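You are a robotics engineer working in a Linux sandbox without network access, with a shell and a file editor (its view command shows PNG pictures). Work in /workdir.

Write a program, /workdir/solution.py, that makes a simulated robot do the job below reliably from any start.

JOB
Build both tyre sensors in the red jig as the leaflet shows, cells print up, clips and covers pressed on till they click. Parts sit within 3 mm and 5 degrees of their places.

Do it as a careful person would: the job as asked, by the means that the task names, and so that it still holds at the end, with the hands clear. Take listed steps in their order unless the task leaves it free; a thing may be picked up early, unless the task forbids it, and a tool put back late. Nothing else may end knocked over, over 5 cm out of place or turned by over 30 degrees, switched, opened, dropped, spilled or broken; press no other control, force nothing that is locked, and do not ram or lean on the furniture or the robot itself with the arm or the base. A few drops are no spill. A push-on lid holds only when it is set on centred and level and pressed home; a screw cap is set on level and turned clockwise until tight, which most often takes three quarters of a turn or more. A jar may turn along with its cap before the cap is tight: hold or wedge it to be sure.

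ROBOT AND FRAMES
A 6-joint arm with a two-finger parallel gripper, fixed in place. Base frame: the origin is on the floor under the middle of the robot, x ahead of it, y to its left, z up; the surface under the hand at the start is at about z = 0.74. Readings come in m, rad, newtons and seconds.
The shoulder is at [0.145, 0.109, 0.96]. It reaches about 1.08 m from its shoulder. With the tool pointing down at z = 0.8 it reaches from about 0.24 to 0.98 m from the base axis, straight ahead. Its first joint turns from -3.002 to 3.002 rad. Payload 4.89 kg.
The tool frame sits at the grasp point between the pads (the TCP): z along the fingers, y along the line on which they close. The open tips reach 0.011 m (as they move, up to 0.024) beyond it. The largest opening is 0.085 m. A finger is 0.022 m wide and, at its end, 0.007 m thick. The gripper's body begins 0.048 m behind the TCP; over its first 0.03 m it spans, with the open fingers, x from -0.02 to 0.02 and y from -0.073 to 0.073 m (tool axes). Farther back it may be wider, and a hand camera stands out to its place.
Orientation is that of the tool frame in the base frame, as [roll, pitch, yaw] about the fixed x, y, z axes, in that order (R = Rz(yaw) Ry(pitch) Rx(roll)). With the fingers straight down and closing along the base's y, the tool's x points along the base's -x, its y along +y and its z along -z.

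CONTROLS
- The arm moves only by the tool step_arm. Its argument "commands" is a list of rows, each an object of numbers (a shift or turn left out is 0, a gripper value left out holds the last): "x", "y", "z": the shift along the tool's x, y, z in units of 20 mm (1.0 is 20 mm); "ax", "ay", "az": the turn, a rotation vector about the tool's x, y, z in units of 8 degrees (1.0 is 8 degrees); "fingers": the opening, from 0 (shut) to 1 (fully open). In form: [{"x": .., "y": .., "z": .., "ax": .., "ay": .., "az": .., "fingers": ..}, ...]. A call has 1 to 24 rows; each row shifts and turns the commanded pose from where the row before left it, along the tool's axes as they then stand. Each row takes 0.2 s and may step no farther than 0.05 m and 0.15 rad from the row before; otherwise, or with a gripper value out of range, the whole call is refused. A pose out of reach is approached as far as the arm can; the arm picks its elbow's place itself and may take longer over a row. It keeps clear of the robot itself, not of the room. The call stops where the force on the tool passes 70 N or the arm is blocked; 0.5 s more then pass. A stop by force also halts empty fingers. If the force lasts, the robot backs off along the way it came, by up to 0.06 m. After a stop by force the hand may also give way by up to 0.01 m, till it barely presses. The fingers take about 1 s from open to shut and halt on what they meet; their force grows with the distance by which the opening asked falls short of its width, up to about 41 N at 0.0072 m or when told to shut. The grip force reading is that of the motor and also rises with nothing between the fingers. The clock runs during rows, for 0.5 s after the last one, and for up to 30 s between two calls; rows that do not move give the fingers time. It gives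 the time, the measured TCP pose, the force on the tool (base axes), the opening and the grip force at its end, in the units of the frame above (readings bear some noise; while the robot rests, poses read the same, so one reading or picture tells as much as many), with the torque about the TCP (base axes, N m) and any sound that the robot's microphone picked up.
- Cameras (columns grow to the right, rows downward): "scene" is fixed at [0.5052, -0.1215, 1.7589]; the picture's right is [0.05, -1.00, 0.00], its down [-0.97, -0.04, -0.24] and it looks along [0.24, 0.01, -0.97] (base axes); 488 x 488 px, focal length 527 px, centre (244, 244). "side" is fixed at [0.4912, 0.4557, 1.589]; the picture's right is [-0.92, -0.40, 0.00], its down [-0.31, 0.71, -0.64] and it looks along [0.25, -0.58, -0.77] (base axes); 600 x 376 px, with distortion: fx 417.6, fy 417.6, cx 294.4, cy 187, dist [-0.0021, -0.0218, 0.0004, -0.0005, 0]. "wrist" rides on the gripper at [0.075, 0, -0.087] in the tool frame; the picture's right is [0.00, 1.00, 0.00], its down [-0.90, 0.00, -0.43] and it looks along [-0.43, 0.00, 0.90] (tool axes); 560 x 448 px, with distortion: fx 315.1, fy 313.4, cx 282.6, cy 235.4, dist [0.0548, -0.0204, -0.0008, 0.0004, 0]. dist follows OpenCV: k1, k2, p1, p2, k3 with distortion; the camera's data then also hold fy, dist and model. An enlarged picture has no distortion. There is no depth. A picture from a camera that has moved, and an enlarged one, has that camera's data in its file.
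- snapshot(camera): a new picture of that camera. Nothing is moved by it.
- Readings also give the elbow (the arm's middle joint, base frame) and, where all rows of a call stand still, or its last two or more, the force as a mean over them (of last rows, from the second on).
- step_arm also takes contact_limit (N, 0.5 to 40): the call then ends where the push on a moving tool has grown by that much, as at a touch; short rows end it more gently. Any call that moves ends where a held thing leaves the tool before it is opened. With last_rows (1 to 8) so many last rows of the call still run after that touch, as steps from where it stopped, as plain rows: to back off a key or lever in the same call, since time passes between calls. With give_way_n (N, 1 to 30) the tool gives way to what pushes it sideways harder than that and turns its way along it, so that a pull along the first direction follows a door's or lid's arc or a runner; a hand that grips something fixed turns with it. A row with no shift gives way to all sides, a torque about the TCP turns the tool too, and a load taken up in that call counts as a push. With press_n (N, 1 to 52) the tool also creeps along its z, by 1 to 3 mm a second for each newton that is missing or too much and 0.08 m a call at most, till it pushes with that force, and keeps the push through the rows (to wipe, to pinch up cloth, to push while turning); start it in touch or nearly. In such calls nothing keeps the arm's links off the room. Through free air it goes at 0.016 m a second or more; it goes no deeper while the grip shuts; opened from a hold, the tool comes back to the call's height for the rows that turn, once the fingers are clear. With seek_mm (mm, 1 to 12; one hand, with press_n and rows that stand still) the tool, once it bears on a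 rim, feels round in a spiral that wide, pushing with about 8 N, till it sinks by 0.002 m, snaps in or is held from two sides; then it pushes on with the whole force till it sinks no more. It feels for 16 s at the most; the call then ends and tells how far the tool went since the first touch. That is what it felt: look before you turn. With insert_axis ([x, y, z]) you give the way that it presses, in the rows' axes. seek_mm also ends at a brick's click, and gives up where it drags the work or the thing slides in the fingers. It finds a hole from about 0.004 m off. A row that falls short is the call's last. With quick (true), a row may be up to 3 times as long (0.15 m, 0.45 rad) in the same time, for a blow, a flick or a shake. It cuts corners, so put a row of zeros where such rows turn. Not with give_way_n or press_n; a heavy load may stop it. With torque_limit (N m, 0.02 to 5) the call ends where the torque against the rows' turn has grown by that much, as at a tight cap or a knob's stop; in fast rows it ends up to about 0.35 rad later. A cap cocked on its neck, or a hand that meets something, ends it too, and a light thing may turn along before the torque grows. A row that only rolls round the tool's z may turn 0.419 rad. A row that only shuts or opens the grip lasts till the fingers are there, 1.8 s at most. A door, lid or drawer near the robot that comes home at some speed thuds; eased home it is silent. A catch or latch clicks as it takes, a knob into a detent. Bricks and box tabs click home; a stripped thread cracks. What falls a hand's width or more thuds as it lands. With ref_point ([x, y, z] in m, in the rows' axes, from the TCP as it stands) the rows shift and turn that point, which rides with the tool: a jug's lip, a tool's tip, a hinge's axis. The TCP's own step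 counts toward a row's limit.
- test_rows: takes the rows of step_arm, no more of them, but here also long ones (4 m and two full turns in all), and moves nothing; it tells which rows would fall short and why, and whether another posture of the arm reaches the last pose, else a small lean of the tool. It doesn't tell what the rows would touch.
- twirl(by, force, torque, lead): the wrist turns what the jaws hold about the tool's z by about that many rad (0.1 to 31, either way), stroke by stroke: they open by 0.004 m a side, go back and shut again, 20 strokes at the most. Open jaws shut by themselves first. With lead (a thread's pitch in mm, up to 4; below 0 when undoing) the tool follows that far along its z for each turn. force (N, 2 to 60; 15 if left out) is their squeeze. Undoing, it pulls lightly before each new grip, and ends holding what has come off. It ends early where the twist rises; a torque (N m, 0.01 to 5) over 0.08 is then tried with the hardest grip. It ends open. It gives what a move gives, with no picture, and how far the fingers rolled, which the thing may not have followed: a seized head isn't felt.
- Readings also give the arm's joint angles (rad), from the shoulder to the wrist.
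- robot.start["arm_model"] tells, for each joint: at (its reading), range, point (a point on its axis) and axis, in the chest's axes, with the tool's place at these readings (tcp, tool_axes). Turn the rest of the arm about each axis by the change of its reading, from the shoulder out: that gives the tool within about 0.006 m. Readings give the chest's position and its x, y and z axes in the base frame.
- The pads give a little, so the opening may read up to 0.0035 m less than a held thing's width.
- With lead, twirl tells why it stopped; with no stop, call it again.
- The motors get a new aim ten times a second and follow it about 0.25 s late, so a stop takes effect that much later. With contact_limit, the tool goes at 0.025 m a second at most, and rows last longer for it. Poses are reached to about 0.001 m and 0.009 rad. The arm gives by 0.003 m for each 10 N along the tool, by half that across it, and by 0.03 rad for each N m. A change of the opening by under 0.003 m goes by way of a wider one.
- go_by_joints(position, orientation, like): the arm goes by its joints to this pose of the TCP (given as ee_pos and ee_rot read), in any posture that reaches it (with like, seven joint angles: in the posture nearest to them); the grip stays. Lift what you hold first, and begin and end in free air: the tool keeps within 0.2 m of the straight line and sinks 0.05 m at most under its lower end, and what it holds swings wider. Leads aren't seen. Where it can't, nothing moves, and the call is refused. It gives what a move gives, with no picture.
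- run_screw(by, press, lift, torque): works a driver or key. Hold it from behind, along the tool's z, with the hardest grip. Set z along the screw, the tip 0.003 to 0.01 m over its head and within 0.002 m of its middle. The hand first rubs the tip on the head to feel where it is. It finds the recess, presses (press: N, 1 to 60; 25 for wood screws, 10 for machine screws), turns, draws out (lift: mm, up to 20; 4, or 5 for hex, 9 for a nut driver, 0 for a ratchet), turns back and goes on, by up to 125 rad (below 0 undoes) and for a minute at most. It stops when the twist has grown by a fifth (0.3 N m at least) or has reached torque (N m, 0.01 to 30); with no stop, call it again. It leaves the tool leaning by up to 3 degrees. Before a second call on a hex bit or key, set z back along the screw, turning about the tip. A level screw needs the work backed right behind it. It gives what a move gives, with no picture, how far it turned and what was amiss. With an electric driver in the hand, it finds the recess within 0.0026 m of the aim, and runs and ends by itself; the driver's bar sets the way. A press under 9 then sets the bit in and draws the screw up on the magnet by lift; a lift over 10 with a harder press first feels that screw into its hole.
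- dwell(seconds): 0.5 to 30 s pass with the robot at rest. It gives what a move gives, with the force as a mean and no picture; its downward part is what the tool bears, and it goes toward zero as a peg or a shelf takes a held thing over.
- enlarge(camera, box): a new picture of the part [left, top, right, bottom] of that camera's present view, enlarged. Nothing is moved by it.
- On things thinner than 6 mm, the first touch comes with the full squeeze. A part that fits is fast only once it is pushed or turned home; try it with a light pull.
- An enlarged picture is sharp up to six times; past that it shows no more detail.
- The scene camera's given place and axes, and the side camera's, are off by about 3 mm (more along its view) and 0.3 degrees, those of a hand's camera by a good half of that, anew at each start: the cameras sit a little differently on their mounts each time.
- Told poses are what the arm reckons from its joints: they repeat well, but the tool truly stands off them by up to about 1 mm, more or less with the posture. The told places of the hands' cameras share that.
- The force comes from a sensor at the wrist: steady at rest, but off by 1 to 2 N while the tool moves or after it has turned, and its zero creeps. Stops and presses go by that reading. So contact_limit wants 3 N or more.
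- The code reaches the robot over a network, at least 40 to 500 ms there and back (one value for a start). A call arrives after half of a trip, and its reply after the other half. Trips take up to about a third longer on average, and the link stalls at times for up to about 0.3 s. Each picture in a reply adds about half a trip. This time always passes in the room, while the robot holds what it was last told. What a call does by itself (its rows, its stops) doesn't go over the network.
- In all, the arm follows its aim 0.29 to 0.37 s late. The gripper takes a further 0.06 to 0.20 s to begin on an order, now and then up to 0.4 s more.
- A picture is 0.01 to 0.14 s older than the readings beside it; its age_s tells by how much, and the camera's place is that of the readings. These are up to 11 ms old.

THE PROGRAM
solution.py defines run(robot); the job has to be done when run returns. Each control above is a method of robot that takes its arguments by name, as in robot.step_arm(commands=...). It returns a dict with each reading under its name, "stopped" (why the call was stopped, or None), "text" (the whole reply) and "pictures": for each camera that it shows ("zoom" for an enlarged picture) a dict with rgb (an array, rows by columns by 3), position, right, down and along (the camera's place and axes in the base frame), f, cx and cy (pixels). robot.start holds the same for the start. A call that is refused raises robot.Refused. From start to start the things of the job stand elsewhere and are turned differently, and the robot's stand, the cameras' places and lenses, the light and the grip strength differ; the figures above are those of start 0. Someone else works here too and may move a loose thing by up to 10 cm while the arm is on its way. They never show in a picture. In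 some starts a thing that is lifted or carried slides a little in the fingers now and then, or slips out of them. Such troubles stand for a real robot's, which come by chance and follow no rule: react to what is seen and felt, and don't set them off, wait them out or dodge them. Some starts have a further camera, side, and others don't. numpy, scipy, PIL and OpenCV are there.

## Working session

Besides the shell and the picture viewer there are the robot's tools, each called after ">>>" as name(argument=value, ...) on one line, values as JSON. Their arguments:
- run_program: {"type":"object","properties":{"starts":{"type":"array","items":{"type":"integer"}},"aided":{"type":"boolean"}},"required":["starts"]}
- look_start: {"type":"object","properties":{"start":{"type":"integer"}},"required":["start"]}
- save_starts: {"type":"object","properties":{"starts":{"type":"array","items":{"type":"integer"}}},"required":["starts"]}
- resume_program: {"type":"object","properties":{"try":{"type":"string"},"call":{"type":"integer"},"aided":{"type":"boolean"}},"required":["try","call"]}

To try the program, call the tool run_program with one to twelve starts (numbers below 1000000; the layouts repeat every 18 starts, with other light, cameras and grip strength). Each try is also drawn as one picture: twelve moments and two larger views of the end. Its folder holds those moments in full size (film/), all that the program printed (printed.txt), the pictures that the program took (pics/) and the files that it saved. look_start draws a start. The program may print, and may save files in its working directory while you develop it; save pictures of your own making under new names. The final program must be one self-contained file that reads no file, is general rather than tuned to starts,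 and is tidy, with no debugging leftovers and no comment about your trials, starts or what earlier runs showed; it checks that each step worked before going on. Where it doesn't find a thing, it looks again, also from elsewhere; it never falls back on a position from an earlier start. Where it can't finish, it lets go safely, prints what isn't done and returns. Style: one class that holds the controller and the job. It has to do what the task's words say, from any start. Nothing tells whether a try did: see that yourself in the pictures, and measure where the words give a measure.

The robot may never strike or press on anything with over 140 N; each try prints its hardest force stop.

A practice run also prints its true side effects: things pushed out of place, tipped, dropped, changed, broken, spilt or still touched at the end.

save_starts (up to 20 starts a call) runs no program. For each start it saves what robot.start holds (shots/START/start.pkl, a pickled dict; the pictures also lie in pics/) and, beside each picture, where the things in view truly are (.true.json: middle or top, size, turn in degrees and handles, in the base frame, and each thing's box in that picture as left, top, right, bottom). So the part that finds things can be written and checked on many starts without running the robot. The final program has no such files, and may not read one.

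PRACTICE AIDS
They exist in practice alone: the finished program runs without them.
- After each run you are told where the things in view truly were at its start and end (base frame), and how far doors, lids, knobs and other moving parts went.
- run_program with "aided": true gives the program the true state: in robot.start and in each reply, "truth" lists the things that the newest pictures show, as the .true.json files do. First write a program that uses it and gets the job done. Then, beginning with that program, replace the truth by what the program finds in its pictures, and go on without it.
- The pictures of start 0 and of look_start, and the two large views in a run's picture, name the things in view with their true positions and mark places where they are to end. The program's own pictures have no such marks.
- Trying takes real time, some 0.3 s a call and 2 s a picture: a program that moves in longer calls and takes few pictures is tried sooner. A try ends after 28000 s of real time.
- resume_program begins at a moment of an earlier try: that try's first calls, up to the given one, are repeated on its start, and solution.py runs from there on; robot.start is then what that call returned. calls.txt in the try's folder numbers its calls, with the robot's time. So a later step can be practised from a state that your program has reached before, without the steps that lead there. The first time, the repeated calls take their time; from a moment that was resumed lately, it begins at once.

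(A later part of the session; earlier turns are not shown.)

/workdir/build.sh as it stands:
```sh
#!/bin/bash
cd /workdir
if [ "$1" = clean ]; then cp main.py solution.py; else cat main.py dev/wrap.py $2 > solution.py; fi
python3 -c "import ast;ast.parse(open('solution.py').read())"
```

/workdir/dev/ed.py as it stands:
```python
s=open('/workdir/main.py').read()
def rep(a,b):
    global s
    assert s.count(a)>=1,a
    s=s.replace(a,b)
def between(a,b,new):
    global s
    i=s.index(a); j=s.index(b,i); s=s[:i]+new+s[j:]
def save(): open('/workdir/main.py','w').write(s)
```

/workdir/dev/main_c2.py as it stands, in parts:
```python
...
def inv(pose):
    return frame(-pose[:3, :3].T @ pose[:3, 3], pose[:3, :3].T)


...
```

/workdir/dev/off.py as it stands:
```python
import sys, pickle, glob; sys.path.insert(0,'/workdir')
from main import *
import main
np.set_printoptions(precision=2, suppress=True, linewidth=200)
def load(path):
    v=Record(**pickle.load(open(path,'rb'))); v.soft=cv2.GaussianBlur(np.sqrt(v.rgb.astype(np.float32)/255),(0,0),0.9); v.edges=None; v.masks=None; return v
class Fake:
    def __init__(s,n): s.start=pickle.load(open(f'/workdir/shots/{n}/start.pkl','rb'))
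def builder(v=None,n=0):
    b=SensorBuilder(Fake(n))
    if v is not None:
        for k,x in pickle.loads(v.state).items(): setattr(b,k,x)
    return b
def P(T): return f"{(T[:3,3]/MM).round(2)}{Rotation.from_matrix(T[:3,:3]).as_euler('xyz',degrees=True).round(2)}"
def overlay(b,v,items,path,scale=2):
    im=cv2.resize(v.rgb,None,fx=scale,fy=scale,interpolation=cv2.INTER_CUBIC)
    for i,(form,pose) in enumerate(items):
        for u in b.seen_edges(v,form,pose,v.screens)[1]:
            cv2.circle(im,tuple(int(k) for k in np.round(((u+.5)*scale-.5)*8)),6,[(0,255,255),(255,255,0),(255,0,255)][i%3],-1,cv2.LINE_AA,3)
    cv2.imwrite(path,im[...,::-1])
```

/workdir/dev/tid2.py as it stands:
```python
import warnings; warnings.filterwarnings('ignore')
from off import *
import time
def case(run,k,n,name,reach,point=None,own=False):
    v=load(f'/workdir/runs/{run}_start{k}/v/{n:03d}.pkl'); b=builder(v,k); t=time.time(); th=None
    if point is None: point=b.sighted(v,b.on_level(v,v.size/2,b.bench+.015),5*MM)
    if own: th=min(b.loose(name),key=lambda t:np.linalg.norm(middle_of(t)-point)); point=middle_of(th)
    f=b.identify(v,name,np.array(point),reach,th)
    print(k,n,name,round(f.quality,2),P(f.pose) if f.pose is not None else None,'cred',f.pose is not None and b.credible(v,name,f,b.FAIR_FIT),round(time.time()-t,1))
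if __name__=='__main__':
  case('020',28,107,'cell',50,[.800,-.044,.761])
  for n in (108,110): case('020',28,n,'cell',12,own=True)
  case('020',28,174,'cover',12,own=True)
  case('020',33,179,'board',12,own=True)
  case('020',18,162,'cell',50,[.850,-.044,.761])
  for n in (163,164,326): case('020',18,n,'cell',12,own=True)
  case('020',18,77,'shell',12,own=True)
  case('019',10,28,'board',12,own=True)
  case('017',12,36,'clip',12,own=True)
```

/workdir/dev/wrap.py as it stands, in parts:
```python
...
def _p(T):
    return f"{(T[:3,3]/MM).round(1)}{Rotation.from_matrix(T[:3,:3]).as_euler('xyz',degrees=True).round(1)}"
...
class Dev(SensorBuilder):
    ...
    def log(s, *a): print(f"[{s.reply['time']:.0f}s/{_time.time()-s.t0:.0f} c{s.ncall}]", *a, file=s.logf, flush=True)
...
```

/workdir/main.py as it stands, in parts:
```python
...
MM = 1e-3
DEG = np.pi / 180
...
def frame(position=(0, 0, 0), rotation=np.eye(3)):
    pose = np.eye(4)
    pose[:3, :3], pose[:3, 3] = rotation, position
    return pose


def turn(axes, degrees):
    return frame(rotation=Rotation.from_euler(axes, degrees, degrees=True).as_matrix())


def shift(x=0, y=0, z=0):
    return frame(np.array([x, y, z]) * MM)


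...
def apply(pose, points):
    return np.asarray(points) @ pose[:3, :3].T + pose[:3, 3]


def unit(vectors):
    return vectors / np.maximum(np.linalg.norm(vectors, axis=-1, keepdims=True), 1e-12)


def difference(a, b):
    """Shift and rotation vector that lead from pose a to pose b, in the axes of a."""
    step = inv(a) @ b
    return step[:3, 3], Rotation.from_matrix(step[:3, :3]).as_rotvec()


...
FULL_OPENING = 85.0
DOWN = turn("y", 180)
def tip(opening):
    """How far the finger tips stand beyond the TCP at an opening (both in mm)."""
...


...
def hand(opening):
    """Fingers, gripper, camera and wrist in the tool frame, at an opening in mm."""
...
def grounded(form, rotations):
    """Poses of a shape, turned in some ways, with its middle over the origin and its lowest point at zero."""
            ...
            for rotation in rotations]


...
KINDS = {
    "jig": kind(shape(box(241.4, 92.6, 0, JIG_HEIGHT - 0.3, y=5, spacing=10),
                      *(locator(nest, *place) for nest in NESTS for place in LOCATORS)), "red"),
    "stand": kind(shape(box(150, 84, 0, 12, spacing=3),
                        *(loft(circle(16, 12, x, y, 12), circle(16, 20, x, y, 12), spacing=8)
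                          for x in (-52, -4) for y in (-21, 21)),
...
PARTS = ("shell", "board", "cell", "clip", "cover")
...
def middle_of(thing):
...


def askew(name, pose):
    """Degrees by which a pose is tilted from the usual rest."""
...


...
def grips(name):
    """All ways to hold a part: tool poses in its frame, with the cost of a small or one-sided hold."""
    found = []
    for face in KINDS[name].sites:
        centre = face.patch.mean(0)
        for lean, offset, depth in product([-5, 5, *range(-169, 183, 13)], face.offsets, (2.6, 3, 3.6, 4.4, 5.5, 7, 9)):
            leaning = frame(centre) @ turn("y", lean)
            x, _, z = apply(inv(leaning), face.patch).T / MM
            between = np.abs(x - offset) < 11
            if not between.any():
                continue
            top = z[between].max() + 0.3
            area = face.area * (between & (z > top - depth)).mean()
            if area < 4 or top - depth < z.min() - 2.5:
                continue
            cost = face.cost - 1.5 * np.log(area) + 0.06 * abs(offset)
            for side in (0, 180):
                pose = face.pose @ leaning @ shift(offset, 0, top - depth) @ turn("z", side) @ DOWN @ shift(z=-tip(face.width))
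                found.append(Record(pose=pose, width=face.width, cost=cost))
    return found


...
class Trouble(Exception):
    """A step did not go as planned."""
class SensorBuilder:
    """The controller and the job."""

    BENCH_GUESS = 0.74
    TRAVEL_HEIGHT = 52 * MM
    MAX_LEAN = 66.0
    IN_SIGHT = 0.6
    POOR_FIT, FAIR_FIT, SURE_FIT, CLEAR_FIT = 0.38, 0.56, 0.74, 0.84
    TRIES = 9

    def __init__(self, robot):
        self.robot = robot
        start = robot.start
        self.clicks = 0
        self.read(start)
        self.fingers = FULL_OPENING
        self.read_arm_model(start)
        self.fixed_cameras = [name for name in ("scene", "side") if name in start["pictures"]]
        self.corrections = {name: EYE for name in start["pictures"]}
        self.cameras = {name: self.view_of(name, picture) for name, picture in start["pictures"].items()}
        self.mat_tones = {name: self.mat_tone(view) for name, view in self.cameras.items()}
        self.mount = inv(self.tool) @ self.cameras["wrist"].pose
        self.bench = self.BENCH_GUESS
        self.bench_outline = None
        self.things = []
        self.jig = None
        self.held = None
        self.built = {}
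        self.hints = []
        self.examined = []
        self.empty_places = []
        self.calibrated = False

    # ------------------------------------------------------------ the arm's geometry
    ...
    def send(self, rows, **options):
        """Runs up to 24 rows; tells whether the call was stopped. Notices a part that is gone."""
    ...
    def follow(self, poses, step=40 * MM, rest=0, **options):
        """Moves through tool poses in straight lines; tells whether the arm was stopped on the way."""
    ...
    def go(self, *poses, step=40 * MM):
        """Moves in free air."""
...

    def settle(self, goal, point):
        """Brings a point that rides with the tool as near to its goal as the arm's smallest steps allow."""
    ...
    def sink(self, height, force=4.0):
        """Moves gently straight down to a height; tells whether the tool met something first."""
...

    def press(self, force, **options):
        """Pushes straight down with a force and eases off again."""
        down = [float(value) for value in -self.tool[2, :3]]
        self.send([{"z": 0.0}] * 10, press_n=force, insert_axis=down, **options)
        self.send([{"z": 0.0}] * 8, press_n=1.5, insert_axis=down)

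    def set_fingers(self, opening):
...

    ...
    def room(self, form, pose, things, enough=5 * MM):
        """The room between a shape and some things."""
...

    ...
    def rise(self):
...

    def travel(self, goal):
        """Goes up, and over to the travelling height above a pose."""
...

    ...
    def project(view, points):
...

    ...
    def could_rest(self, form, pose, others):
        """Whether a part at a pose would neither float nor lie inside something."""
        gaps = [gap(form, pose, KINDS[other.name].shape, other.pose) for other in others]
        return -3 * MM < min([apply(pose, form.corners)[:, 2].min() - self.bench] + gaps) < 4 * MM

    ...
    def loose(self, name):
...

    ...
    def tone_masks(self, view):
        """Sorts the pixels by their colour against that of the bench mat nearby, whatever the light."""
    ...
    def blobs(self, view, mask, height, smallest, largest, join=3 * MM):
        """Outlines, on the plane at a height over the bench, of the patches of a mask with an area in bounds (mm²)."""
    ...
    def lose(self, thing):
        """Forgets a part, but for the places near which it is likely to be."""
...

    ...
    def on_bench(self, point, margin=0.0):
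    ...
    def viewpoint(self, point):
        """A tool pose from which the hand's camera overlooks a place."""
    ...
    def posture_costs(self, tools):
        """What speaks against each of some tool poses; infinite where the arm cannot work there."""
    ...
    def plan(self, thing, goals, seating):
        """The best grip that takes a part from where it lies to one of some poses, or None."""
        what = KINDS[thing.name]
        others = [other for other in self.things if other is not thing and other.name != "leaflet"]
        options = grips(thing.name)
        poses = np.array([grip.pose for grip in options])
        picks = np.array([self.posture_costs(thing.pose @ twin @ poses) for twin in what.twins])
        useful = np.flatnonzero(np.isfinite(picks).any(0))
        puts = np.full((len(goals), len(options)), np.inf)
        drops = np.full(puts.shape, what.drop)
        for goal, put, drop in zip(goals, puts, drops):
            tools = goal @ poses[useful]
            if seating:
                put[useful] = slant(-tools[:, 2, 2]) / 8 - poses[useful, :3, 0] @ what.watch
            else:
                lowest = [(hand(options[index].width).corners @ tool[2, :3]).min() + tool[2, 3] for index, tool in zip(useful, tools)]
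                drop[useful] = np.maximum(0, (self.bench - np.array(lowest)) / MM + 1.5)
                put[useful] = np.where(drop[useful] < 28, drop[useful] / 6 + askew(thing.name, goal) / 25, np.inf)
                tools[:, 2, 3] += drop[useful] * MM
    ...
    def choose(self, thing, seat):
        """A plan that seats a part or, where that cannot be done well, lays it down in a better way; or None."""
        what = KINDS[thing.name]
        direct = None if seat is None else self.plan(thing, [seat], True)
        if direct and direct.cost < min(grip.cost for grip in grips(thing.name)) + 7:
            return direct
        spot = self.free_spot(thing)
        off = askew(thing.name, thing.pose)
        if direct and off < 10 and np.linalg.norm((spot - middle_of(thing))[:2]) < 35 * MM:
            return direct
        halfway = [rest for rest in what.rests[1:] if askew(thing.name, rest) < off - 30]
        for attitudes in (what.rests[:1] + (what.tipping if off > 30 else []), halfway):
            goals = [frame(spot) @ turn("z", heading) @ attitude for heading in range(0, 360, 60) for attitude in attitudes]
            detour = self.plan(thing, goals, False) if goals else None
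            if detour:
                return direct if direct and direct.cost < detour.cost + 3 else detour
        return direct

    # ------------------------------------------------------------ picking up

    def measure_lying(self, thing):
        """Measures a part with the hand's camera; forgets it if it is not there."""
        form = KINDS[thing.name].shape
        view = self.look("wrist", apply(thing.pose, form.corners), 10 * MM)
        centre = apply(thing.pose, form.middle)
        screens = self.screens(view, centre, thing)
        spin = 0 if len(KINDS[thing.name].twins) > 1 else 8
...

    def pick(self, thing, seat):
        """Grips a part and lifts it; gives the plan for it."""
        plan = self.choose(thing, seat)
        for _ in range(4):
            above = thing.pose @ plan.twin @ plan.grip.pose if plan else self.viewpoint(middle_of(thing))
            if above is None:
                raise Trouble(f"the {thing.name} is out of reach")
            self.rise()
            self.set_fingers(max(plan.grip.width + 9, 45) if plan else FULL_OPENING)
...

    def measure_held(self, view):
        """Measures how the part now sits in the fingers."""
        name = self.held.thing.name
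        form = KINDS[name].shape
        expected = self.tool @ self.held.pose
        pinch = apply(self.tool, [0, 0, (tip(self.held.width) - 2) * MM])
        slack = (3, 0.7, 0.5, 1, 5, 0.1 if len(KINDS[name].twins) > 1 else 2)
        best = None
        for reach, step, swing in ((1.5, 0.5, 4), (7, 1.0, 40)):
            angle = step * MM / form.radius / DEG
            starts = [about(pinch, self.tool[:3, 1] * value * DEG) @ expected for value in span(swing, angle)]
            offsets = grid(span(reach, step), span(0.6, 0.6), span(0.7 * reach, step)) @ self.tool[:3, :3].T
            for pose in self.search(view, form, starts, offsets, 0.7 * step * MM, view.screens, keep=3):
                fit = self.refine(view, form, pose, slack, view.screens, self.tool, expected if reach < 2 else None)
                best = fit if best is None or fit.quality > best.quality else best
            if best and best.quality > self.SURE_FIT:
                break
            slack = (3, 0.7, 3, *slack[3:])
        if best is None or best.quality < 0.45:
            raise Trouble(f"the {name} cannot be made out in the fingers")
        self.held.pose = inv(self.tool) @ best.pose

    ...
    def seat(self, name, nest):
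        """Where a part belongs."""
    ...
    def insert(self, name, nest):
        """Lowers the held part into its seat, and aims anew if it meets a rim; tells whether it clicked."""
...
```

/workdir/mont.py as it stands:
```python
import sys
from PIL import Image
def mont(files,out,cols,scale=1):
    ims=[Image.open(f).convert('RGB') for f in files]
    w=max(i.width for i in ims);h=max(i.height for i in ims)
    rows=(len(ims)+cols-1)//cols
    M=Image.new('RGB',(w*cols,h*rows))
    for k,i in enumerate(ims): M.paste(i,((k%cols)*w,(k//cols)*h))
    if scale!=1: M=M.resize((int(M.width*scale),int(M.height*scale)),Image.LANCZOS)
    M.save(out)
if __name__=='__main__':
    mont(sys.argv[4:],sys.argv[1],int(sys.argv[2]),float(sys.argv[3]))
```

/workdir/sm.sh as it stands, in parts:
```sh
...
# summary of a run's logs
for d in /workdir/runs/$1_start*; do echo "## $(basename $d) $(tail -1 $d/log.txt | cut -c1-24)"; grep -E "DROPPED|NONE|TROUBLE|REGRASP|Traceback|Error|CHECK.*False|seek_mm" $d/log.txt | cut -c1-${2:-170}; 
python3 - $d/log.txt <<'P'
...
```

```bash
cd /workdir && python3 - <<'E'
import sys; sys.path.insert(0,'dev')
from ed import *; import ed
rep('''        """Whether a part at a pose would neither float nor lie inside something."""''','''        """Whether a part at a pose would neither float nor lie deep inside something."""''')
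rep('''        return -3 * MM < min([''','''        return -0.18 * form.radius < min([''')

# shallow grips
rep('''(2.6, 3, 3.6, 4.4, 5.5, 7, 9)):''','''(1.4, 2.6, 3, 3.6, 4.4, 5.5, 7, 9)):''')
rep('''            if area < 4 or top - depth < z.min() - 2.5:
                continue
            cost = face.cost - 1.5 * np.log(area) + 0.06 * abs(offset)
''','''            if area < 2 or top - depth < z.min() - 2.5 or (depth < 2 and abs(lean) > 5):
                continue
            cost = face.cost - 1.5 * np.log(area) + 0.06 * abs(offset) + 6 * (depth < 2 or area < 4)
''')
# memory of failed grips
rep('''        self.empty_places = []
''','''        self.empty_places = []
        self.failed_grasps = []
''')
rep('''        picks = np.array([self.posture_costs(thing.pose @ twin @ poses) for twin in what.twins])
''','''        picks = np.array([self.posture_costs(thing.pose @ twin @ poses) for twin in what.twins])
        for failed in self.failed_grasps:
            steps = inv(failed) @ thing.pose @ np.array(what.twins)[:, None] @ poses
            picks += 3 * ((np.linalg.norm(steps[..., :3, 3], axis=-1) < 6 * MM) & (np.abs(steps[..., 1, 1]) > 0.95))
''')
between('''        halfway = [rest for rest''','''    # ------------------------------------------------------------ picking up''','''        upright = what.rests[:1] + (what.tipping if off > 30 else [])
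        halfway = [rest for rest in what.rests[1:] if askew(thing.name, rest) < off - 30]
        as_it_is = [] if in_the_open else grounded(what.shape, [frame(rotation=thing.pose[:3, :3])])
        for attitudes in (upright, halfway, as_it_is):
            goals = [frame(spot) @ turn("z", heading) @ attitude for heading in range(0, 360, 60) for attitude in attitudes]
            detour = self.plan(thing, goals, False) if goals else None
            if detour:
                return direct if direct and direct.cost < detour.cost + 3 else detour
        return direct

''')
rep('''        if direct and off < 10 and np.linalg.norm((spot - middle_of(thing))[:2]) < 35 * MM:
''','''        in_the_open = np.linalg.norm((spot - middle_of(thing))[:2]) < 35 * MM
        if direct and off < 10 and in_the_open:
''')
between('''    def pick(self, thing, seat):''','''    def measure_held(''','''    def plan_drag(self, thing):
        """A tool pose with the shut fingers on top of a part, and the way that takes the part into the open; or None."""
        form = KINDS[thing.name].shape
        others = [other for other in self.things if other is not thing]
        points = apply(thing.pose, form.points)
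        around = np.array([turn("z", heading)[:3, 0] for heading in range(0, 360, 30)])

        def roominess(way):
            rooms = [self.room(form, frame(way * share + [0, 0, 6 * MM]) @ thing.pose, others, 0.02) for share in (0.2, 0.5, 1)]
            return sum(rooms) if self.on_bench(middle_of(thing) + way, 0.04) else -1

        for way, aside in product(sorted(around * 25 * MM, key=roominess, reverse=True)[:4], (0, 0.35, 0.7)):
            spot = middle_of(thing) + unit(way) * aside * form.radius
            beneath = np.linalg.norm((points - spot)[:, :2], axis=1) < 13 * MM
            spot[2] = points[beneath, 2].max(initial=spot[2])
            tools = np.array([frame(spot) @ turn("z", heading) @ turn("y", lean) @ DOWN @ shift(z=-tip(0))
                              for heading in range(0, 360, 30) for lean in (0, -25)])
            costs = self.posture_costs(tools)
            for tool in tools[np.argsort(costs)[:np.isfinite(costs).sum()]]:
                if all(self.room(hand(0), frame(way * share) @ tool, others, MM) > 0.5 * MM for share in (0, 0.5, 1)):
                    return tool, way
        return None

    def drag(self, thing):
        """Draws a part that cannot be gripped where it lies a little way along, under the finger tips."""
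        plan = self.plan_drag(thing)
        self.lose(thing)
        if plan:
            tool, way = plan
            self.set_fingers(0)
            self.travel(tool)
            self.go(shift(z=8) @ tool, step=15 * MM)
            self.sink(tool[2, 3] - 5 * MM)
            self.follow([self.tool] * 4 + [frame(way) @ self.tool], 2.5 * MM, press_n=6.0, insert_axis=self.downward())
            self.rise()

    def pick(self, thing, seat):
        """Grips a part and lifts it; gives the plan for it."""
        plan = self.choose(thing, seat)
        for _ in range(4):
            above = thing.pose @ plan.twin @ plan.grip.pose if plan else self.viewpoint(middle_of(thing))
            if above is None:
                raise Trouble(f"the {thing.name} is out of reach")
            self.rise()
            self.set_fingers(max(plan.grip.width + 9, 45) if plan else FULL_OPENING)
            self.travel(above)
            self.measure_lying(thing)
            plan = self.choose(thing, seat)
            failures = sum(np.linalg.norm((failed[:3, 3] - middle_of(thing))[:2]) < 20 * MM for failed in self.failed_grasps)
            if plan is None or failures > 1:
                self.failed_grasps = []
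                self.drag(thing)
                raise Trouble(f"no way to grip the {thing.name} where it lay")
            way, rotvec = difference(above, thing.pose @ plan.twin @ plan.grip.pose)
            if np.linalg.norm(rotvec) < 20 * DEG and np.linalg.norm(way) < 30 * MM:
                break
        thing.pose = thing.pose @ plan.twin
        grasp = thing.pose @ plan.grip.pose
        self.set_fingers(plan.grip.width + plan.spare)
        self.travel(grasp)
        self.go(shift(z=16) @ grasp, step=15 * MM)
        self.settle(shift(z=14) @ grasp, [0, 0, tip(plan.grip.width) * MM])
        self.failed_grasps.append(grasp)
        if self.sink(grasp[2, 3] - 0.2 * MM, 5.0) and self.tool[2, 3] > grasp[2, 3] + 1.2 * MM:
            raise Trouble(f"the fingers met something on the way to the {thing.name}")
        self.set_fingers(0)
        if not -4.5 < self.opening - plan.grip.width < 2.5:
            self.set_fingers(max(self.opening, plan.grip.width) + plan.spare)
            raise Trouble(f"the fingers missed the {thing.name}")
        pose = inv(self.tool) @ thing.pose
        pose[1, 3] = inv(plan.grip.pose)[1, 3]
        self.held = Record(thing=thing, pose=pose, width=plan.grip.width)
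        self.rise()
        self.failed_grasps = []
        return plan

''')
rep('''        down = [float(value) for value in -self.tool[2, :3]]
        self.send([{"z": 0.0}] * 10, press_n=force, insert_axis=down, **options)
        self.send([{"z": 0.0}] * 8, press_n=1.5, insert_axis=down)
''','''        self.send([{"z": 0.0}] * 10, press_n=force, insert_axis=self.downward(), **options)
        self.send([{"z": 0.0}] * 8, press_n=1.5, insert_axis=self.downward())
''')
rep('''    def press(self, force, **options):''','''    def downward(self):
        return [float(value) for value in -self.tool[2, :3]]

    def press(self, force, **options):''')
rep("    TRIES = 9","    TRIES = 12")
ed.save()
E
cd dev && python3 tid2.py | sed -n '3,5p' ; python3 tplan.py | sed -n '1,200p' | paste - - | awk '{$1=$1};1' | cut -c1-120 | grep -E " 0 0 |flipped|NONE|^\["; cat > /tmp/t.py <<'E'
import sys; sys.path.insert(0,'/workdir/dev')
import warnings; warnings.filterwarnings('ignore')
from off import *
import time
v=load('/workdir/runs/020_start18/v/326.pkl'); b=builder(v,18)
th=min(b.loose('cell'),key=lambda t:t.pose[0,3]); print(P(th.pose))
t=time.time(); r=b.plan_drag(th); print(P(r[0]),r[1]/MM,time.time()-t)
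p=b.choose(th,b.seat('cell',0)); print(p and (p.seating,p.cost,p.spare,P(p.grip.pose@shift(z=tip(24.5)))))
for flip in (0,180):
    th.pose=b.seat('cell',1)@grounded(KINDS['cell'].shape,[turn('x',flip)])[0]
    t=time.time(); p=b.choose(th,b.seat('cell',0)); print(flip,p and (p.seating,p.cost,p.spare,P(p.grip.pose@shift(z=tip(24.5)))),time.time()-t)
print({n:len(grips(n)) for n in PARTS})
E
python3 /tmp/t.py
```

```text
28 110 cell 0.44 [810.89 -49.83 762.76][-0.04  0.01 -0.25] cred False 9.2
28 174 cover 0.9 [851.67  11.32 745.54][-22.52  -0.18 -43.98] cred True 12.9
33 179 board 0.93 [ 872.08 -305.53  758.21][  23.79    9.24 -109.66] cred True 10.1
[ 746.24 -220.79 743.21][ -30.81 89.91 -124.43] REGRASP askew 15 w 16 gcost -3.7 lean pick 64 put 36 drop 3.3 spare 5 co
[ 715.53 -261.48 743.72][ -0.04 -25.02 -20.17] seat w 16 gcost -5.0 lean pick 25 put 0 drop 0.0 spare 9 cost -4.5 t 1.2 
[ 880.17 -177.07  754.42][ 9.08  6.71 17.11]
[ 880.56 -177.36  786.02][180.   0. 150.] [ 12.5  -21.65   0.  ] 0.08402466773986816
(True, np.float64(3.1489628675494727), 3, '[-7.02  0.    2.39][180.  -5. 180.]')
0 (True, np.float64(8.997636437584212), 3, '[0.   0.   3.31][180.   0. 180.]') 11.713544130325317
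180 None 9.883280038833618
{'shell': 7516, 'board': 6204, 'cell': 990, 'clip': 4260, 'cover': 3328}
```

```bash
cd /workdir && python3 - <<'E'
import sys; sys.path.insert(0,'dev')
from ed import *; import ed
rep('''(1.4, 2.6, 3, 3.6''','''(1.4, 1.8, 2.6, 3, 3.6''')
rep('''(depth < 2 and abs(lean) > 5)''','''(depth < 2 and 5 < abs(lean) < 175)''')
ed.save()
E
python3 /tmp/t.py | tail -3; sed -i "s/WHICH = .*/WHICH = ('board','cell','clip'); REACH = 0.11; CHANCE = 1.0/" dev/drop.py; cat >> dev/wrap.py <<'E'
def _drag(s, thing):
    p = s.plan_drag(thing); s.log('DRAG', thing.name, _p(thing.pose), p and p[1]/MM); SensorBuilder.drag(s, thing)
Dev.drag = _drag
E
sed -i 's/DROPPED|NONE/DROPPED|DRAG|NONE/' sm.sh; ./build.sh dev dev/drop.py
```

```text
0 (True, np.float64(8.997636437584212), 3, '[0.   0.   3.31][180.   0. 180.]') 14.603580236434937
180 (False, np.float64(16.005757444361986), 3, '[-0.04  0.    1.26][0. 2. 0.]') 14.616691827774048
{'shell': 7696, 'board': 6354, 'cell': 1020, 'clip': 4360, 'cover': 3408}
```

>>> run_program(starts=[19,20,21,23,24,25])

```text
start 19: the program ran to its end; ended at 1301 s after 563 calls; force stops 0; side effects: none; picture: runs/023_start19/film.png
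truly, at the start (base frame, m): sensor shell middle [0.64, 0.146, 0.752], turned 64.0 degrees; radio board middle [0.731, -0.302, 0.764], turned -113.0 degrees; button cell middle [0.75, -0.258, 0.762], turned -113.0 degrees; sensor shell middle [0.773, 0.326, 0.752], turned 117.0 degrees; radio board middle [0.77, -0.318, 0.764], turned -113.0 degrees; button cell middle [0.788, -0.274, 0.762], turned -113.0 degrees; contact clip middle [0.864, -0.084, 0.742], turned -27.0 degrees; snap cover middle [0.748, 0.118, 0.746], turned -176.0 degrees; contact clip middle [0.935, -0.177, 0.742], turned -41.0 degrees; snap cover middle [0.659, -0.06, 0.746], turned -70.0 degrees; small parts stand middle [0.749, -0.314, 0.75], turned -113.0 degrees
truly, at the end (base frame, m): sensor shell middle [0.824, 0.006, 0.764], turned -90.0 degrees; radio board middle [0.8, -0.011, 0.761], turned -91.0 degrees; button cell middle [0.8, 0.027, 0.759], turned -24.0 degrees; sensor shell middle [0.824, -0.106, 0.764], turned -90.0 degrees; radio board middle [0.801, -0.123, 0.761], turned -91.0 degrees; button cell middle [0.8, -0.085, 0.759], turned -173.0 degrees; contact clip middle [0.8, 0.018, 0.76], turned -90.0 degrees; snap cover middle [0.8, 0.006, 0.763], turned -90.0 degrees; contact clip middle [0.8, -0.094, 0.76], turned -90.0 degrees; snap cover middle [0.8, -0.106, 0.763], turned -90.0 degrees
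board 1: the board left the fingers
cell 1: the cell left the fingers
clip 1: the clip left the fingers
board 2: the board left the fingers
cell 2: the cell left the fingers
clip 2: the clip left the fingers
clip 2: the fingers missed the clip
Both sensors are built.

start 20: the program ran to its end; ended at 1282 s after 556 calls; force stops 0; side effects: none; picture: runs/023_start20/film.png
truly, at the start (base frame, m): sensor shell middle [0.672, -0.031, 0.752], turned 67.0 degrees; radio board middle [0.84, -0.263, 0.764], turned -64.0 degrees; button cell middle [0.819, -0.22, 0.762], turned -64.0 degrees; sensor shell middle [0.725, 0.139, 0.752], turned 126.0 degrees; radio board middle [0.878, -0.245, 0.764], turned -64.0 degrees; button cell middle [0.857, -0.202, 0.762], turned -64.0 degrees; contact clip middle [0.983, -0.228, 0.742], turned -37.0 degrees; snap cover middle [0.787, 0.378, 0.746], turned 88.0 degrees; contact clip middle [0.776, -0.134, 0.742], turned -72.0 degrees; snap cover middle [0.875, 0.205, 0.746], turned -3.0 degrees
truly, at the end (base frame, m): sensor shell middle [0.874, -0.056, 0.764], turned -90.0 degrees; radio board middle [0.851, -0.073, 0.761], turned -91.0 degrees; button cell middle [0.851, -0.034, 0.759], turned -81.0 degrees; sensor shell middle [0.874, 0.056, 0.764], turned -90.0 degrees; radio board middle [0.851, 0.039, 0.761], turned -91.0 degrees; button cell middle [0.85, 0.077, 0.759], turned -125.0 degrees; contact clip middle [0.851, -0.043, 0.76], turned -90.0 degrees; snap cover middle [0.85, -0.056, 0.763], turned -90.0 degrees; contact clip middle [0.85, 0.068, 0.76], turned -89.0 degrees; snap cover middle [0.85, 0.056, 0.763], turned -90.0 degrees
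shell 2: the fingers missed the shell
board 1: the board left the fingers
cell 1: the cell left the fingers
clip 1: the clip left the fingers
board 2: the board left the fingers
cell 2: the cell left the fingers
clip 2: the clip left the fingers
clip 2: the clip left the fingers
cover 2: the fingers missed the cover
Both sensors are built.

start 21: the program ran to its end; ended at 2937 s after 1699 calls; force stops 0; side effects: none; picture: runs/023_start21/film.png
truly, at the start (base frame, m): sensor shell middle [0.71, 0.212, 0.752], turned 9.0 degrees; radio board middle [0.752, -0.361, 0.764], turned -119.0 degrees; button cell middle [0.775, -0.319, 0.762], turned -119.0 degrees; sensor shell middle [0.534, -0.136, 0.752], turned 138.0 degrees; radio board middle [0.789, -0.381, 0.764], turned -119.0 degrees; button cell middle [0.812, -0.339, 0.762], turned -119.0 degrees; contact clip middle [0.787, -0.212, 0.742], turned -53.0 degrees; snap cover middle [0.706, 0.095, 0.746], turned 7.0 degrees; contact clip middle [0.503, -0.401, 0.742], turned -27.0 degrees; snap cover middle [0.575, 0.132, 0.746], turned -8.0 degrees
truly, at the end (base frame, m): sensor shell middle [0.724, -0.206, 0.764], turned -90.0 degrees; radio board middle [0.72, -0.232, 0.764], turned -96.0 degrees; button cell middle [0.701, -0.072, 0.759], turned 83.0 degrees; sensor shell middle [0.724, -0.094, 0.764], turned -90.0 degrees; radio board middle [0.701, -0.111, 0.761], turned -90.0 degrees; button cell middle [0.812, -0.339, 0.762], turned -119.0 degrees; contact clip middle [0.7, -0.083, 0.76], turned -89.0 degrees; snap cover middle [0.7, -0.094, 0.763], turned -90.0 degrees; contact clip middle [0.503, -0.401, 0.742], turned -27.0 degrees; snap cover middle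 [0.575, 0.132, 0.746], turned -8.0 degrees
shell 2: the shell is not where it was
board 1: the board left the fingers
cell 1: the cell left the fingers
clip 1: the clip left the fingers
board 2: no board was found
board 2: no board was found
board 2: no board was found
board 2: no board was found
board 2: no board was found
board 2: no board was found
board 2: no board was found
board 2: no board was found
board 2: no board was found
board 2: no board was found
board 2: no board was found
board 2: no board was found
Not done: board 2, cell 2, clip 2, cover 2

start 23: the program ran to its end; ended at 1054 s after 511 calls; force stops 0; side effects: none; picture: runs/023_start23/film.png
truly, at the start (base frame, m): sensor shell middle [0.948, 0.181, 0.752], turned 82.0 degrees; radio board middle [0.676, -0.258, 0.764], turned -87.0 degrees; button cell middle [0.674, -0.21, 0.762], turned -87.0 degrees; sensor shell middle [0.666, 0.15, 0.752], turned 61.0 degrees; radio board middle [0.718, -0.256, 0.764], turned -87.0 degrees; button cell middle [0.716, -0.208, 0.762], turned -87.0 degrees; contact clip middle [0.808, -0.387, 0.742], turned 172.0 degrees; snap cover middle [0.793, 0.14, 0.746], turned -131.0 degrees; contact clip middle [0.891, -0.179, 0.742], turned -124.0 degrees; snap cover middle [0.655, 0.041, 0.746], turned -169.0 degrees
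truly, at the end (base frame, m): sensor shell middle [0.824, -0.156, 0.764], turned -89.0 degrees; radio board middle [0.8, -0.174, 0.761], turned -89.0 degrees; button cell middle [0.799, -0.135, 0.759], turned 136.0 degrees; sensor shell middle [0.824, -0.044, 0.764], turned -90.0 degrees; radio board middle [0.8, -0.063, 0.761], turned -90.0 degrees; button cell middle [0.801, -0.024, 0.759], turned 136.0 degrees; contact clip middle [0.799, -0.145, 0.76], turned -89.0 degrees; snap cover middle [0.8, -0.157, 0.763], turned -90.0 degrees; contact clip middle [0.8, -0.033, 0.76], turned -90.0 degrees; snap cover middle [0.8, -0.044, 0.763], turned -90.0 degrees; small parts stand middle [0.698, -0.261, 0.75], turned -87.0 degrees
board 1: the board left the fingers
cell 1: the cell left the fingers
clip 1: the clip left the fingers
board 2: the board left the fingers
cell 2: the cell left the fingers
clip 2: the clip left the fingers
Both sensors are built.

start 24: the program ran to its end; ended at 1075 s after 541 calls; force stops 0; side effects: none; picture: runs/023_start24/film.png
truly, at the start (base frame, m): sensor shell middle [0.892, 0.013, 0.752], turned -81.0 degrees; radio board middle [0.683, -0.366, 0.764], turned -68.0 degrees; button cell middle [0.665, -0.322, 0.762], turned -68.0 degrees; sensor shell middle [0.821, 0.158, 0.752], turned -53.0 degrees; radio board middle [0.722, -0.35, 0.764], turned -68.0 degrees; button cell middle [0.704, -0.306, 0.762], turned -68.0 degrees; contact clip middle [0.876, -0.314, 0.742], turned 164.0 degrees; snap cover middle [0.681, -0.035, 0.746], turned -18.0 degrees; contact clip middle [0.676, -0.234, 0.742], turned -93.0 degrees; snap cover middle [0.687, 0.07, 0.746], turned -111.0 degrees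; small parts stand middle [0.704, -0.362, 0.75], turned -68.0 degrees
truly, at the end (base frame, m): sensor shell middle [0.824, -0.095, 0.764], turned -90.0 degrees; radio board middle [0.8, -0.224, 0.761], turned -90.0 degrees; button cell middle [0.8, -0.186, 0.759], turned -51.0 degrees; sensor shell middle [0.824, -0.207, 0.764], turned -90.0 degrees; radio board middle [0.8, -0.112, 0.761], turned -90.0 degrees; button cell middle [0.801, -0.074, 0.759], turned -168.0 degrees; contact clip middle [0.8, -0.195, 0.76], turned -90.0 degrees; snap cover middle [0.8, -0.095, 0.763], turned -90.0 degrees; contact clip middle [0.8, -0.083, 0.76], turned -90.0 degrees; snap cover middle [0.8, -0.207, 0.763], turned -90.0 degrees; small parts stand middle [0.704, -0.362, 0.75], turned -68.0 degrees
board 1: the board left the fingers
cell 1: the cell left the fingers
clip 1: the clip left the fingers
board 2: the board left the fingers
cell 2: the cell left the fingers
cell 2: the cell left the fingers
cell 2: the cell is not where it was
clip 2: the clip left the fingers
Both sensors are built.

start 25: the program ran to its end; ended at 1050 s after 564 calls; force stops 0; side effects: none; picture: runs/023_start25/film.png
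truly, at the start (base frame, m): sensor shell middle [0.666, 0.289, 0.752], turned 30.0 degrees; radio board middle [0.825, -0.354, 0.764], turned -114.0 degrees; button cell middle [0.844, -0.31, 0.762], turned -114.0 degrees; sensor shell middle [0.666, 0.062, 0.752], turned -27.0 degrees; radio board middle [0.863, -0.371, 0.764], turned -114.0 degrees; button cell middle [0.882, -0.327, 0.762], turned -114.0 degrees; contact clip middle [0.717, -0.137, 0.742], turned 70.0 degrees; snap cover middle [0.663, -0.055, 0.746], turned -44.0 degrees; contact clip middle [0.659, -0.181, 0.742], turned 16.0 degrees; snap cover middle [0.873, 0.098, 0.746], turned -126.0 degrees
truly, at the end (base frame, m): sensor shell middle [0.824, -0.156, 0.764], turned -90.0 degrees; radio board middle [0.8, -0.061, 0.761], turned -90.0 degrees; button cell middle [0.799, -0.023, 0.759], turned 57.0 degrees; sensor shell middle [0.824, -0.045, 0.764], turned -90.0 degrees; radio board middle [0.801, -0.173, 0.761], turned -90.0 degrees; button cell middle [0.801, -0.135, 0.759], turned -59.0 degrees; contact clip middle [0.8, -0.033, 0.76], turned -90.0 degrees; snap cover middle [0.8, -0.156, 0.763], turned -90.0 degrees; contact clip middle [0.8, -0.144, 0.76], turned -88.0 degrees; snap cover middle [0.8, -0.045, 0.763], turned -90.0 degrees
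board 1: the board left the fingers
cell 1: the cell left the fingers
clip 1: the clip left the fingers
board 2: the board left the fingers
cell 2: the cell left the fingers
clip 2: the clip left the fingers
Both sensors are built.
```

```bash
cd /workdir; F='s/^\[[0-9]+s\/[0-9]+ //; s/ +/ /g'; grep -E "DROPPED|TROUBLE|board" runs/023_start21/log.txt | sed -E "$F" | grep -v coverage | cut -c1-140 | head -70; cp main.py dev/main_c4a.py
```

```text
c10] identify board scene v10 q[0.81, 0.77, 0.77, 0.63] [ 751.5 -362.6 760. ][ 0. 0. -119.1]
c10] add board [ 751.5 -362.6 760. ][ 0. 0. -119.1]
c11] identify board scene v11 q[0.82, 0.81, 0.78, 0.6] [ 788.2 -382.8 760.5][ 0. 0. -119.8]
c11] add board [ 788.2 -382.8 760.5][ 0. 0. -119.8]
c80] TROUBLE the shell is not where it was
c93] identify board scene v46 q[0.84, 0.82, 0.77, 0.61] [ 752.6 -361.9 760. ][ -0. 0. -119.5]
c93] add board [ 752.6 -361.9 760. ][ -0. 0. -119.5]
c94] identify board scene v47 q[0.8, 0.78, 0.76, 0.6] [ 789.5 -381.9 760.5][ 0. 0. -118.7]
c94] add board [ 789.5 -381.9 760.5][ 0. 0. -118.7]
c114] === PLACE board 0
c114] plan board drop 0.5 seating w 14 tip [-1. 0. 3.][180. 0. 180.] spare 9 cost -6.2 t 3.5
c117] lying board v52 q[0.91] [ 752.6 -360.8 760.1][ -0. 0.1 -118.8] moved [-0.94 -0.58 0.04][-0.03 0.05 0.73]
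c117] plan board drop 0.5 seating w 14 tip [-1. 0. 3.][180. 0. 180.] spare 9 cost -6.2 t 2.3
c125] DROPPED board 0 at [ 714.2 -172.2 820.2][-179.6 0.2 83. ]
c126] TROUBLE the board left the fingers
c138] identify board scene v62 q[0.79, 0.78, 0.78, 0.58] [ 789.5 -381.9 760.5][ 0. 0. -119.6]
c138] add board [ 789.5 -381.9 760.5][ 0. 0. -119.6]
c147] identify board scene v71 q[0.47, 0.42, 0.29, 0.27] [ 765.5 -225.5 748.6][180. -0. 90.3]
c148] identify board scene v72 q[0.45, 0.45, 0.41, 0.37] [913.1 153.5 740. ][-0. -0. 93.7]
c149] identify board scene v73 q[0.34, 0.33, 0.31, 0.29] [ 510.7 -401.9 740. ][ 0. -0. 50.6]
c158] identify board side v82 q[0.47, 0.36, 0.33, 0.25] [764.4 -67.9 748.6][-180. -0. -89.3]
c159] identify board side v83 q[0.36, 0.33, 0.27, 0.23] [ 764.5 -182.1 748.6][-180. 0. -90.4]
c160] identify board side v84 q[0.46, 0.4, 0.37, 0.3] [1026.3 -257.8 748.6][180. 0. 174.1]
c163] identify board wrist v86 q[0.54, 0.51, 0.49, 0.48] [ 698.7 -177.6 765.6][179.9 0.1 1.4]
c166] identify board wrist v88 q[0.64, 0.53, 0.53, 0.51] [ 698. -110.7 765.7][-179.8 0.1 -89.9]
c169] identify board wrist v90 q[0.69, 0.68, 0.68, 0.68] [ 695.1 -183.6 772.5][169.4 2.4 89.5]
c181] identify board scene v101 q[0.44, 0.39, 0.23, 0.17] [ 765.5 -225.3 748.6][180. -0. 90.3]
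c182] identify board scene v102 q[0.53, 0.45, 0.44, 0.41] [910.1 144. 748.6][179.9 0. -96.2]
c183] identify board scene v103 q[0.33, 0.32, 0.31, 0.28] [ 511. -402.3 740. ][ 0. -0. 49.6]
c192] identify board side v112 q[0.46, 0.39, 0.36, 0.27] [764.2 -68.5 748.6][-180. -0. -90.5]
c193] identify board side v113 q[0.45, 0.35, 0.32, 0.23] [ 764.5 -182.1 748.6][-180. 0. -90.4]
c194] identify board side v114 q[0.46, 0.43, 0.34, 0.31] [1026.3 -257.9 748.6][180. 0. 174.1]
c207] identify board wrist v126 q[0.5, 0.49, 0.49, 0.48] [ 743.7 -195.9 766.5][ -0.1 -0. -13.4]
c208] identify board wrist v127 q[0.54, 0.53, 0.53, 0.53] [ 765.7 -115.5 748.6][-179.9 0. 90. ]
c209] identify board wrist v128 q[0.38, 0.32, 0.32, 0.32] [ 867.5 -263.8 748.6][180. 0. 145.3]
c210] identify board wrist v129 q[0.55, 0.55, np.float64(0.52), 0.52] None
c223] identify board wrist v141 q[0.93, 0.92, 0.88, 0.88] [ 789.3 -381.3 761. ][ 0.2 0.1 -118.7]
c224] identify board wrist v142 q[0.65, 0.61, 0.58, 0.57] [ 807.5 -336.2 768.6][180. -0. 145.8]
c225] identify board wrist v143 q[0.43, 0.35, 0.34, 0.33] [ 710.6 -396.5 761.1][180. 0. 61.4]
c226] identify board wrist v144 q[0.4, 0.4, 0.4, 0.39] [ 501. -400.1 740. ][ 0. 0. -21.7]
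c227] identify board wrist v145 q[0.5, 0.43, 0.43, 0.41] [ 766.3 -185.4 748.6][-180. -0. -90.9]
c228] identify board wrist v146 q[0.9, 0.9, 0.89, 0.89] [ 789.2 -381.2 761.1][ 0.1 0.3 -118.6]
c229] identify board wrist v147 q[0.46, 0.45, 0.45, 0.43] [ 559.2 -218.2 748.6][180. 0. -59.7]
c230] identify board wrist v148 q[0.89, 0.89, 0.88, 0.88] [ 788.7 -381. 761.8][ -0.1 -0.1 -118.9]
c243] identify board wrist v160 q[0.71, 0.68, 0.68, 0.65] None
c244] identify board wrist v161 q[0.62, 0.61, 0.61, 0.61] None
c244] === PLACE board 0
c244] plan board drop 0.5 seating w 14 tip [-1. 0. 3.][180. 0. 180.] spare 9 cost -6.2 t 1.5
c247] lying board v162 q[0.89] [ 789.7 -380.7 760.5][ 0. 0.2 -118.8] moved [-1.15 -0.4 -0.05][0.01 0.18 0.8 ]
c247] plan board drop 0.5 seating w 14 tip [-1. 0. 3.][180. 0. 180.] spare 9 cost -6.2 t 1.8
c258] held board v163 q[0.87, 0.87, 0.86] moved [ 0.4 -0.47 -0.09][ 0.02 -0.09 -0.25]
c261] held board v164 q[0.88, 0.81] moved [ 0.23 -0.03 -0.15][ 0.01 -1.21 -0.06]
c267] LETGO board [-0.39 0.22 0.47]
c271] CHECK board 0 True v165 q[0.93] [-0.45 0.39 -0.34][-0.26 0.33 -0.09]
c282] DROPPED cell 0 at [ 717.2 -128.2 816.8][-179.9 0.1 103.2]
c283] TROUBLE the cell left the fingers
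c302] identify board scene v183 q[0.45, 0.38, 0.37, 0.18] [ 765.6 -223.6 748.6][180. 0. 90.]
c303] identify board scene v184 q[0.42, 0.41, 0.39, 0.37] [909.6 153.1 748.6][-180. 0. 92.6]
c304] identify board scene v185 q[0.35, 0.33, 0.33, 0.27] [ 511. -401.9 740. ][-0. -0. 50.]
c315] identify board side v196 q[0.46, 0.39, 0.33, 0.24] [764.2 -68.7 748.6][180. -0. -90.7]
c316] identify board side v197 q[0.32, 0.31, 0.27, 0.27] [ 767.2 -184.8 748.6][-180. -0. -0.1]
c317] identify board side v198 q[0.46, 0.42, 0.4, 0.34] [1026.4 -257.9 748.6][180. 0. 174.3]
c338] identify board scene v215 q[0.45, 0.39, 0.36, 0.18] [ 765.5 -225.1 748.6][180. 0. 90.2]
c339] identify board scene v216 q[0.46, 0.45, 0.4, 0.36] [911. 153. 748.6][180. -0. -88.2]
c340] identify board scene v217 q[0.33, 0.32, 0.31, 0.3] [ 511.1 -402.4 740. ][ 0. -0. 48.9]
c342] identify board side v219 q[0.55, 0.52, 0.48, 0.44] [ 987.4 -651.3 748.6][-179.9 0. -95.3]
c350] identify board side v227 q[0.43, 0.36, 0.36, 0.29] [764.3 -68.5 748.6][-180. 0. -90.8]
c351] identify board side v228 q[0.38, 0.38, 0.24, 0.24] [ 764.5 -182. 748.6][-180. 0. -89.9]
c352] identify board side v229 q[0.46, 0.44, 0.33, 0.31] [1026.4 -257.9 748.6][180. 0. 174.1]
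c365] identify board wrist v241 q[0.47, 0.46, 0.46, 0.46] [ 768.7 -238. 748.6][180. 0. -0.9]
```

```bash
cd /workdir && python3 mont.py /tmp/a.jpg 3 0.55 runs/023_start21/v/{085,086,089,090,160,071}.jpg
```

```text
(no output)
```

View /tmp/a.jpg

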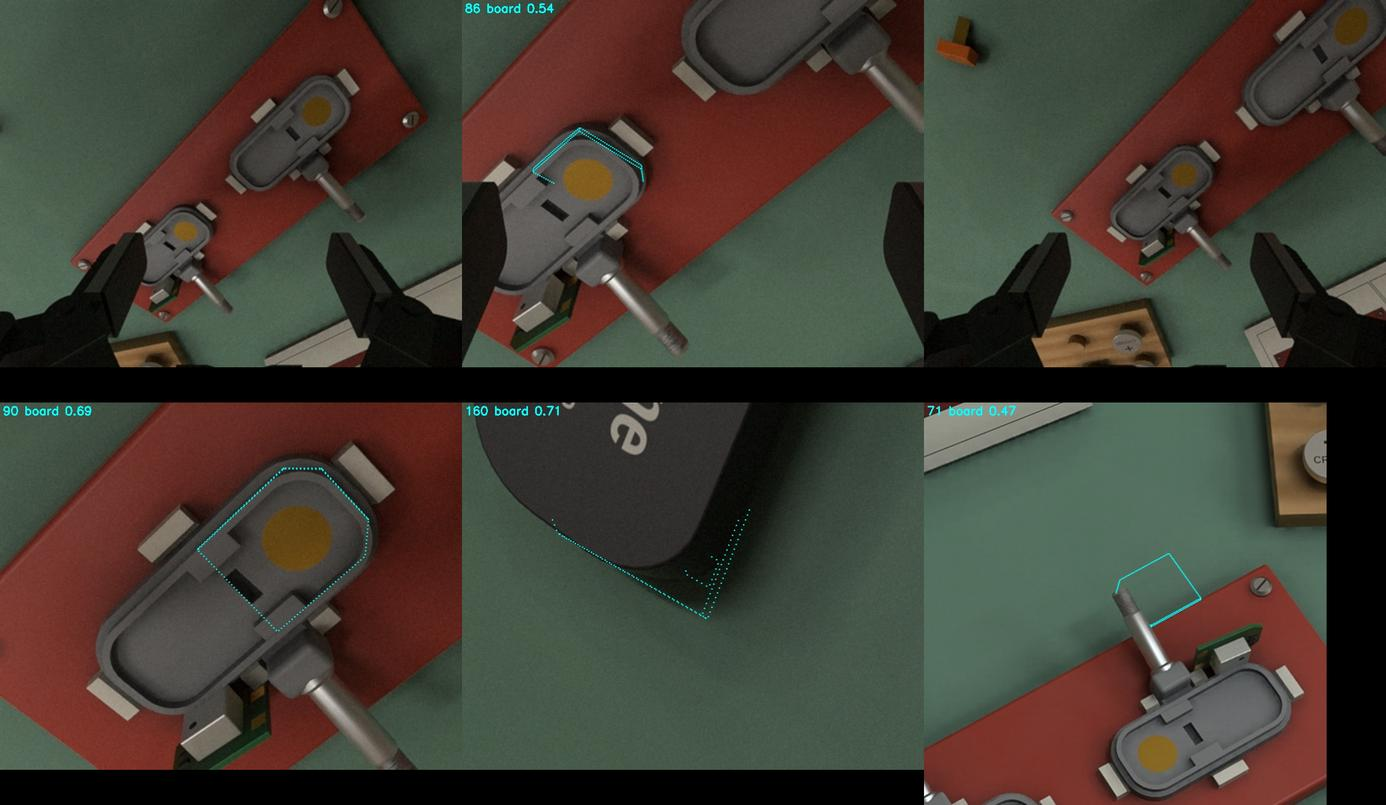

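```bash
cd /workdir && cat > /tmp/t.py <<'E'
import sys; sys.path.insert(0,'/workdir/dev')
import warnings; warnings.filterwarnings('ignore')
from off import *
import glob
st=pickle.load(open(sorted(glob.glob('/workdir/runs/023_start21/st/*.pkl'))[0],'rb'))
for n in list(range(55,90))+[125]:
    v=load(f'/workdir/runs/023_start21/v/{n:03d}.pkl'); b=builder(v,21)
    u=b.project(v,np.array([.722,-.232,.764]))
    if (u<0).any() or (u>v.size).any(): continue
    bl=b.blobs(v,b.tone_masks(v)['green'],22*MM,10,1300)
    print(n,v.camera,int(v.f),[(int(x.area),(x.middle[:2]/MM).round()) for x in bl if np.linalg.norm(x.middle[:2]-[.722,-.232])<.03],'others',[int(x.area) for x in bl if np.linalg.norm(x.middle[:2]-[.722,-.232])>=.03][:8])
E
python3 /tmp/t.py
```

```text
59 scene 3110 [(47, array([ 727., -236.]))] others [362]
63 scene 1250 [] others [265]
68 scene 1250 [] others [266]
71 scene 3148 [(46, array([ 727., -236.]))] others []
74 side 370 [] others [564, 138, 105, 29]
76 side 878 [] others [313]
78 side 870 [] others [307]
80 side 871 [] others [435, 324, 104, 101, 45, 43, 41, 41]
81 side 862 [(10, array([ 726., -235.]))] others [969, 321, 99, 96, 44, 40, 39, 37]
83 side 2259 [(76, array([ 728., -227.]))] others []
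85 wrist 318 [(31, array([ 730., -239.]))] others []
86 wrist 670 [(60, array([ 731., -243.]))] others []
87 wrist 318 [(93, array([ 732., -242.]))] others []
89 wrist 318 [(61, array([ 729., -237.]))] others []
```

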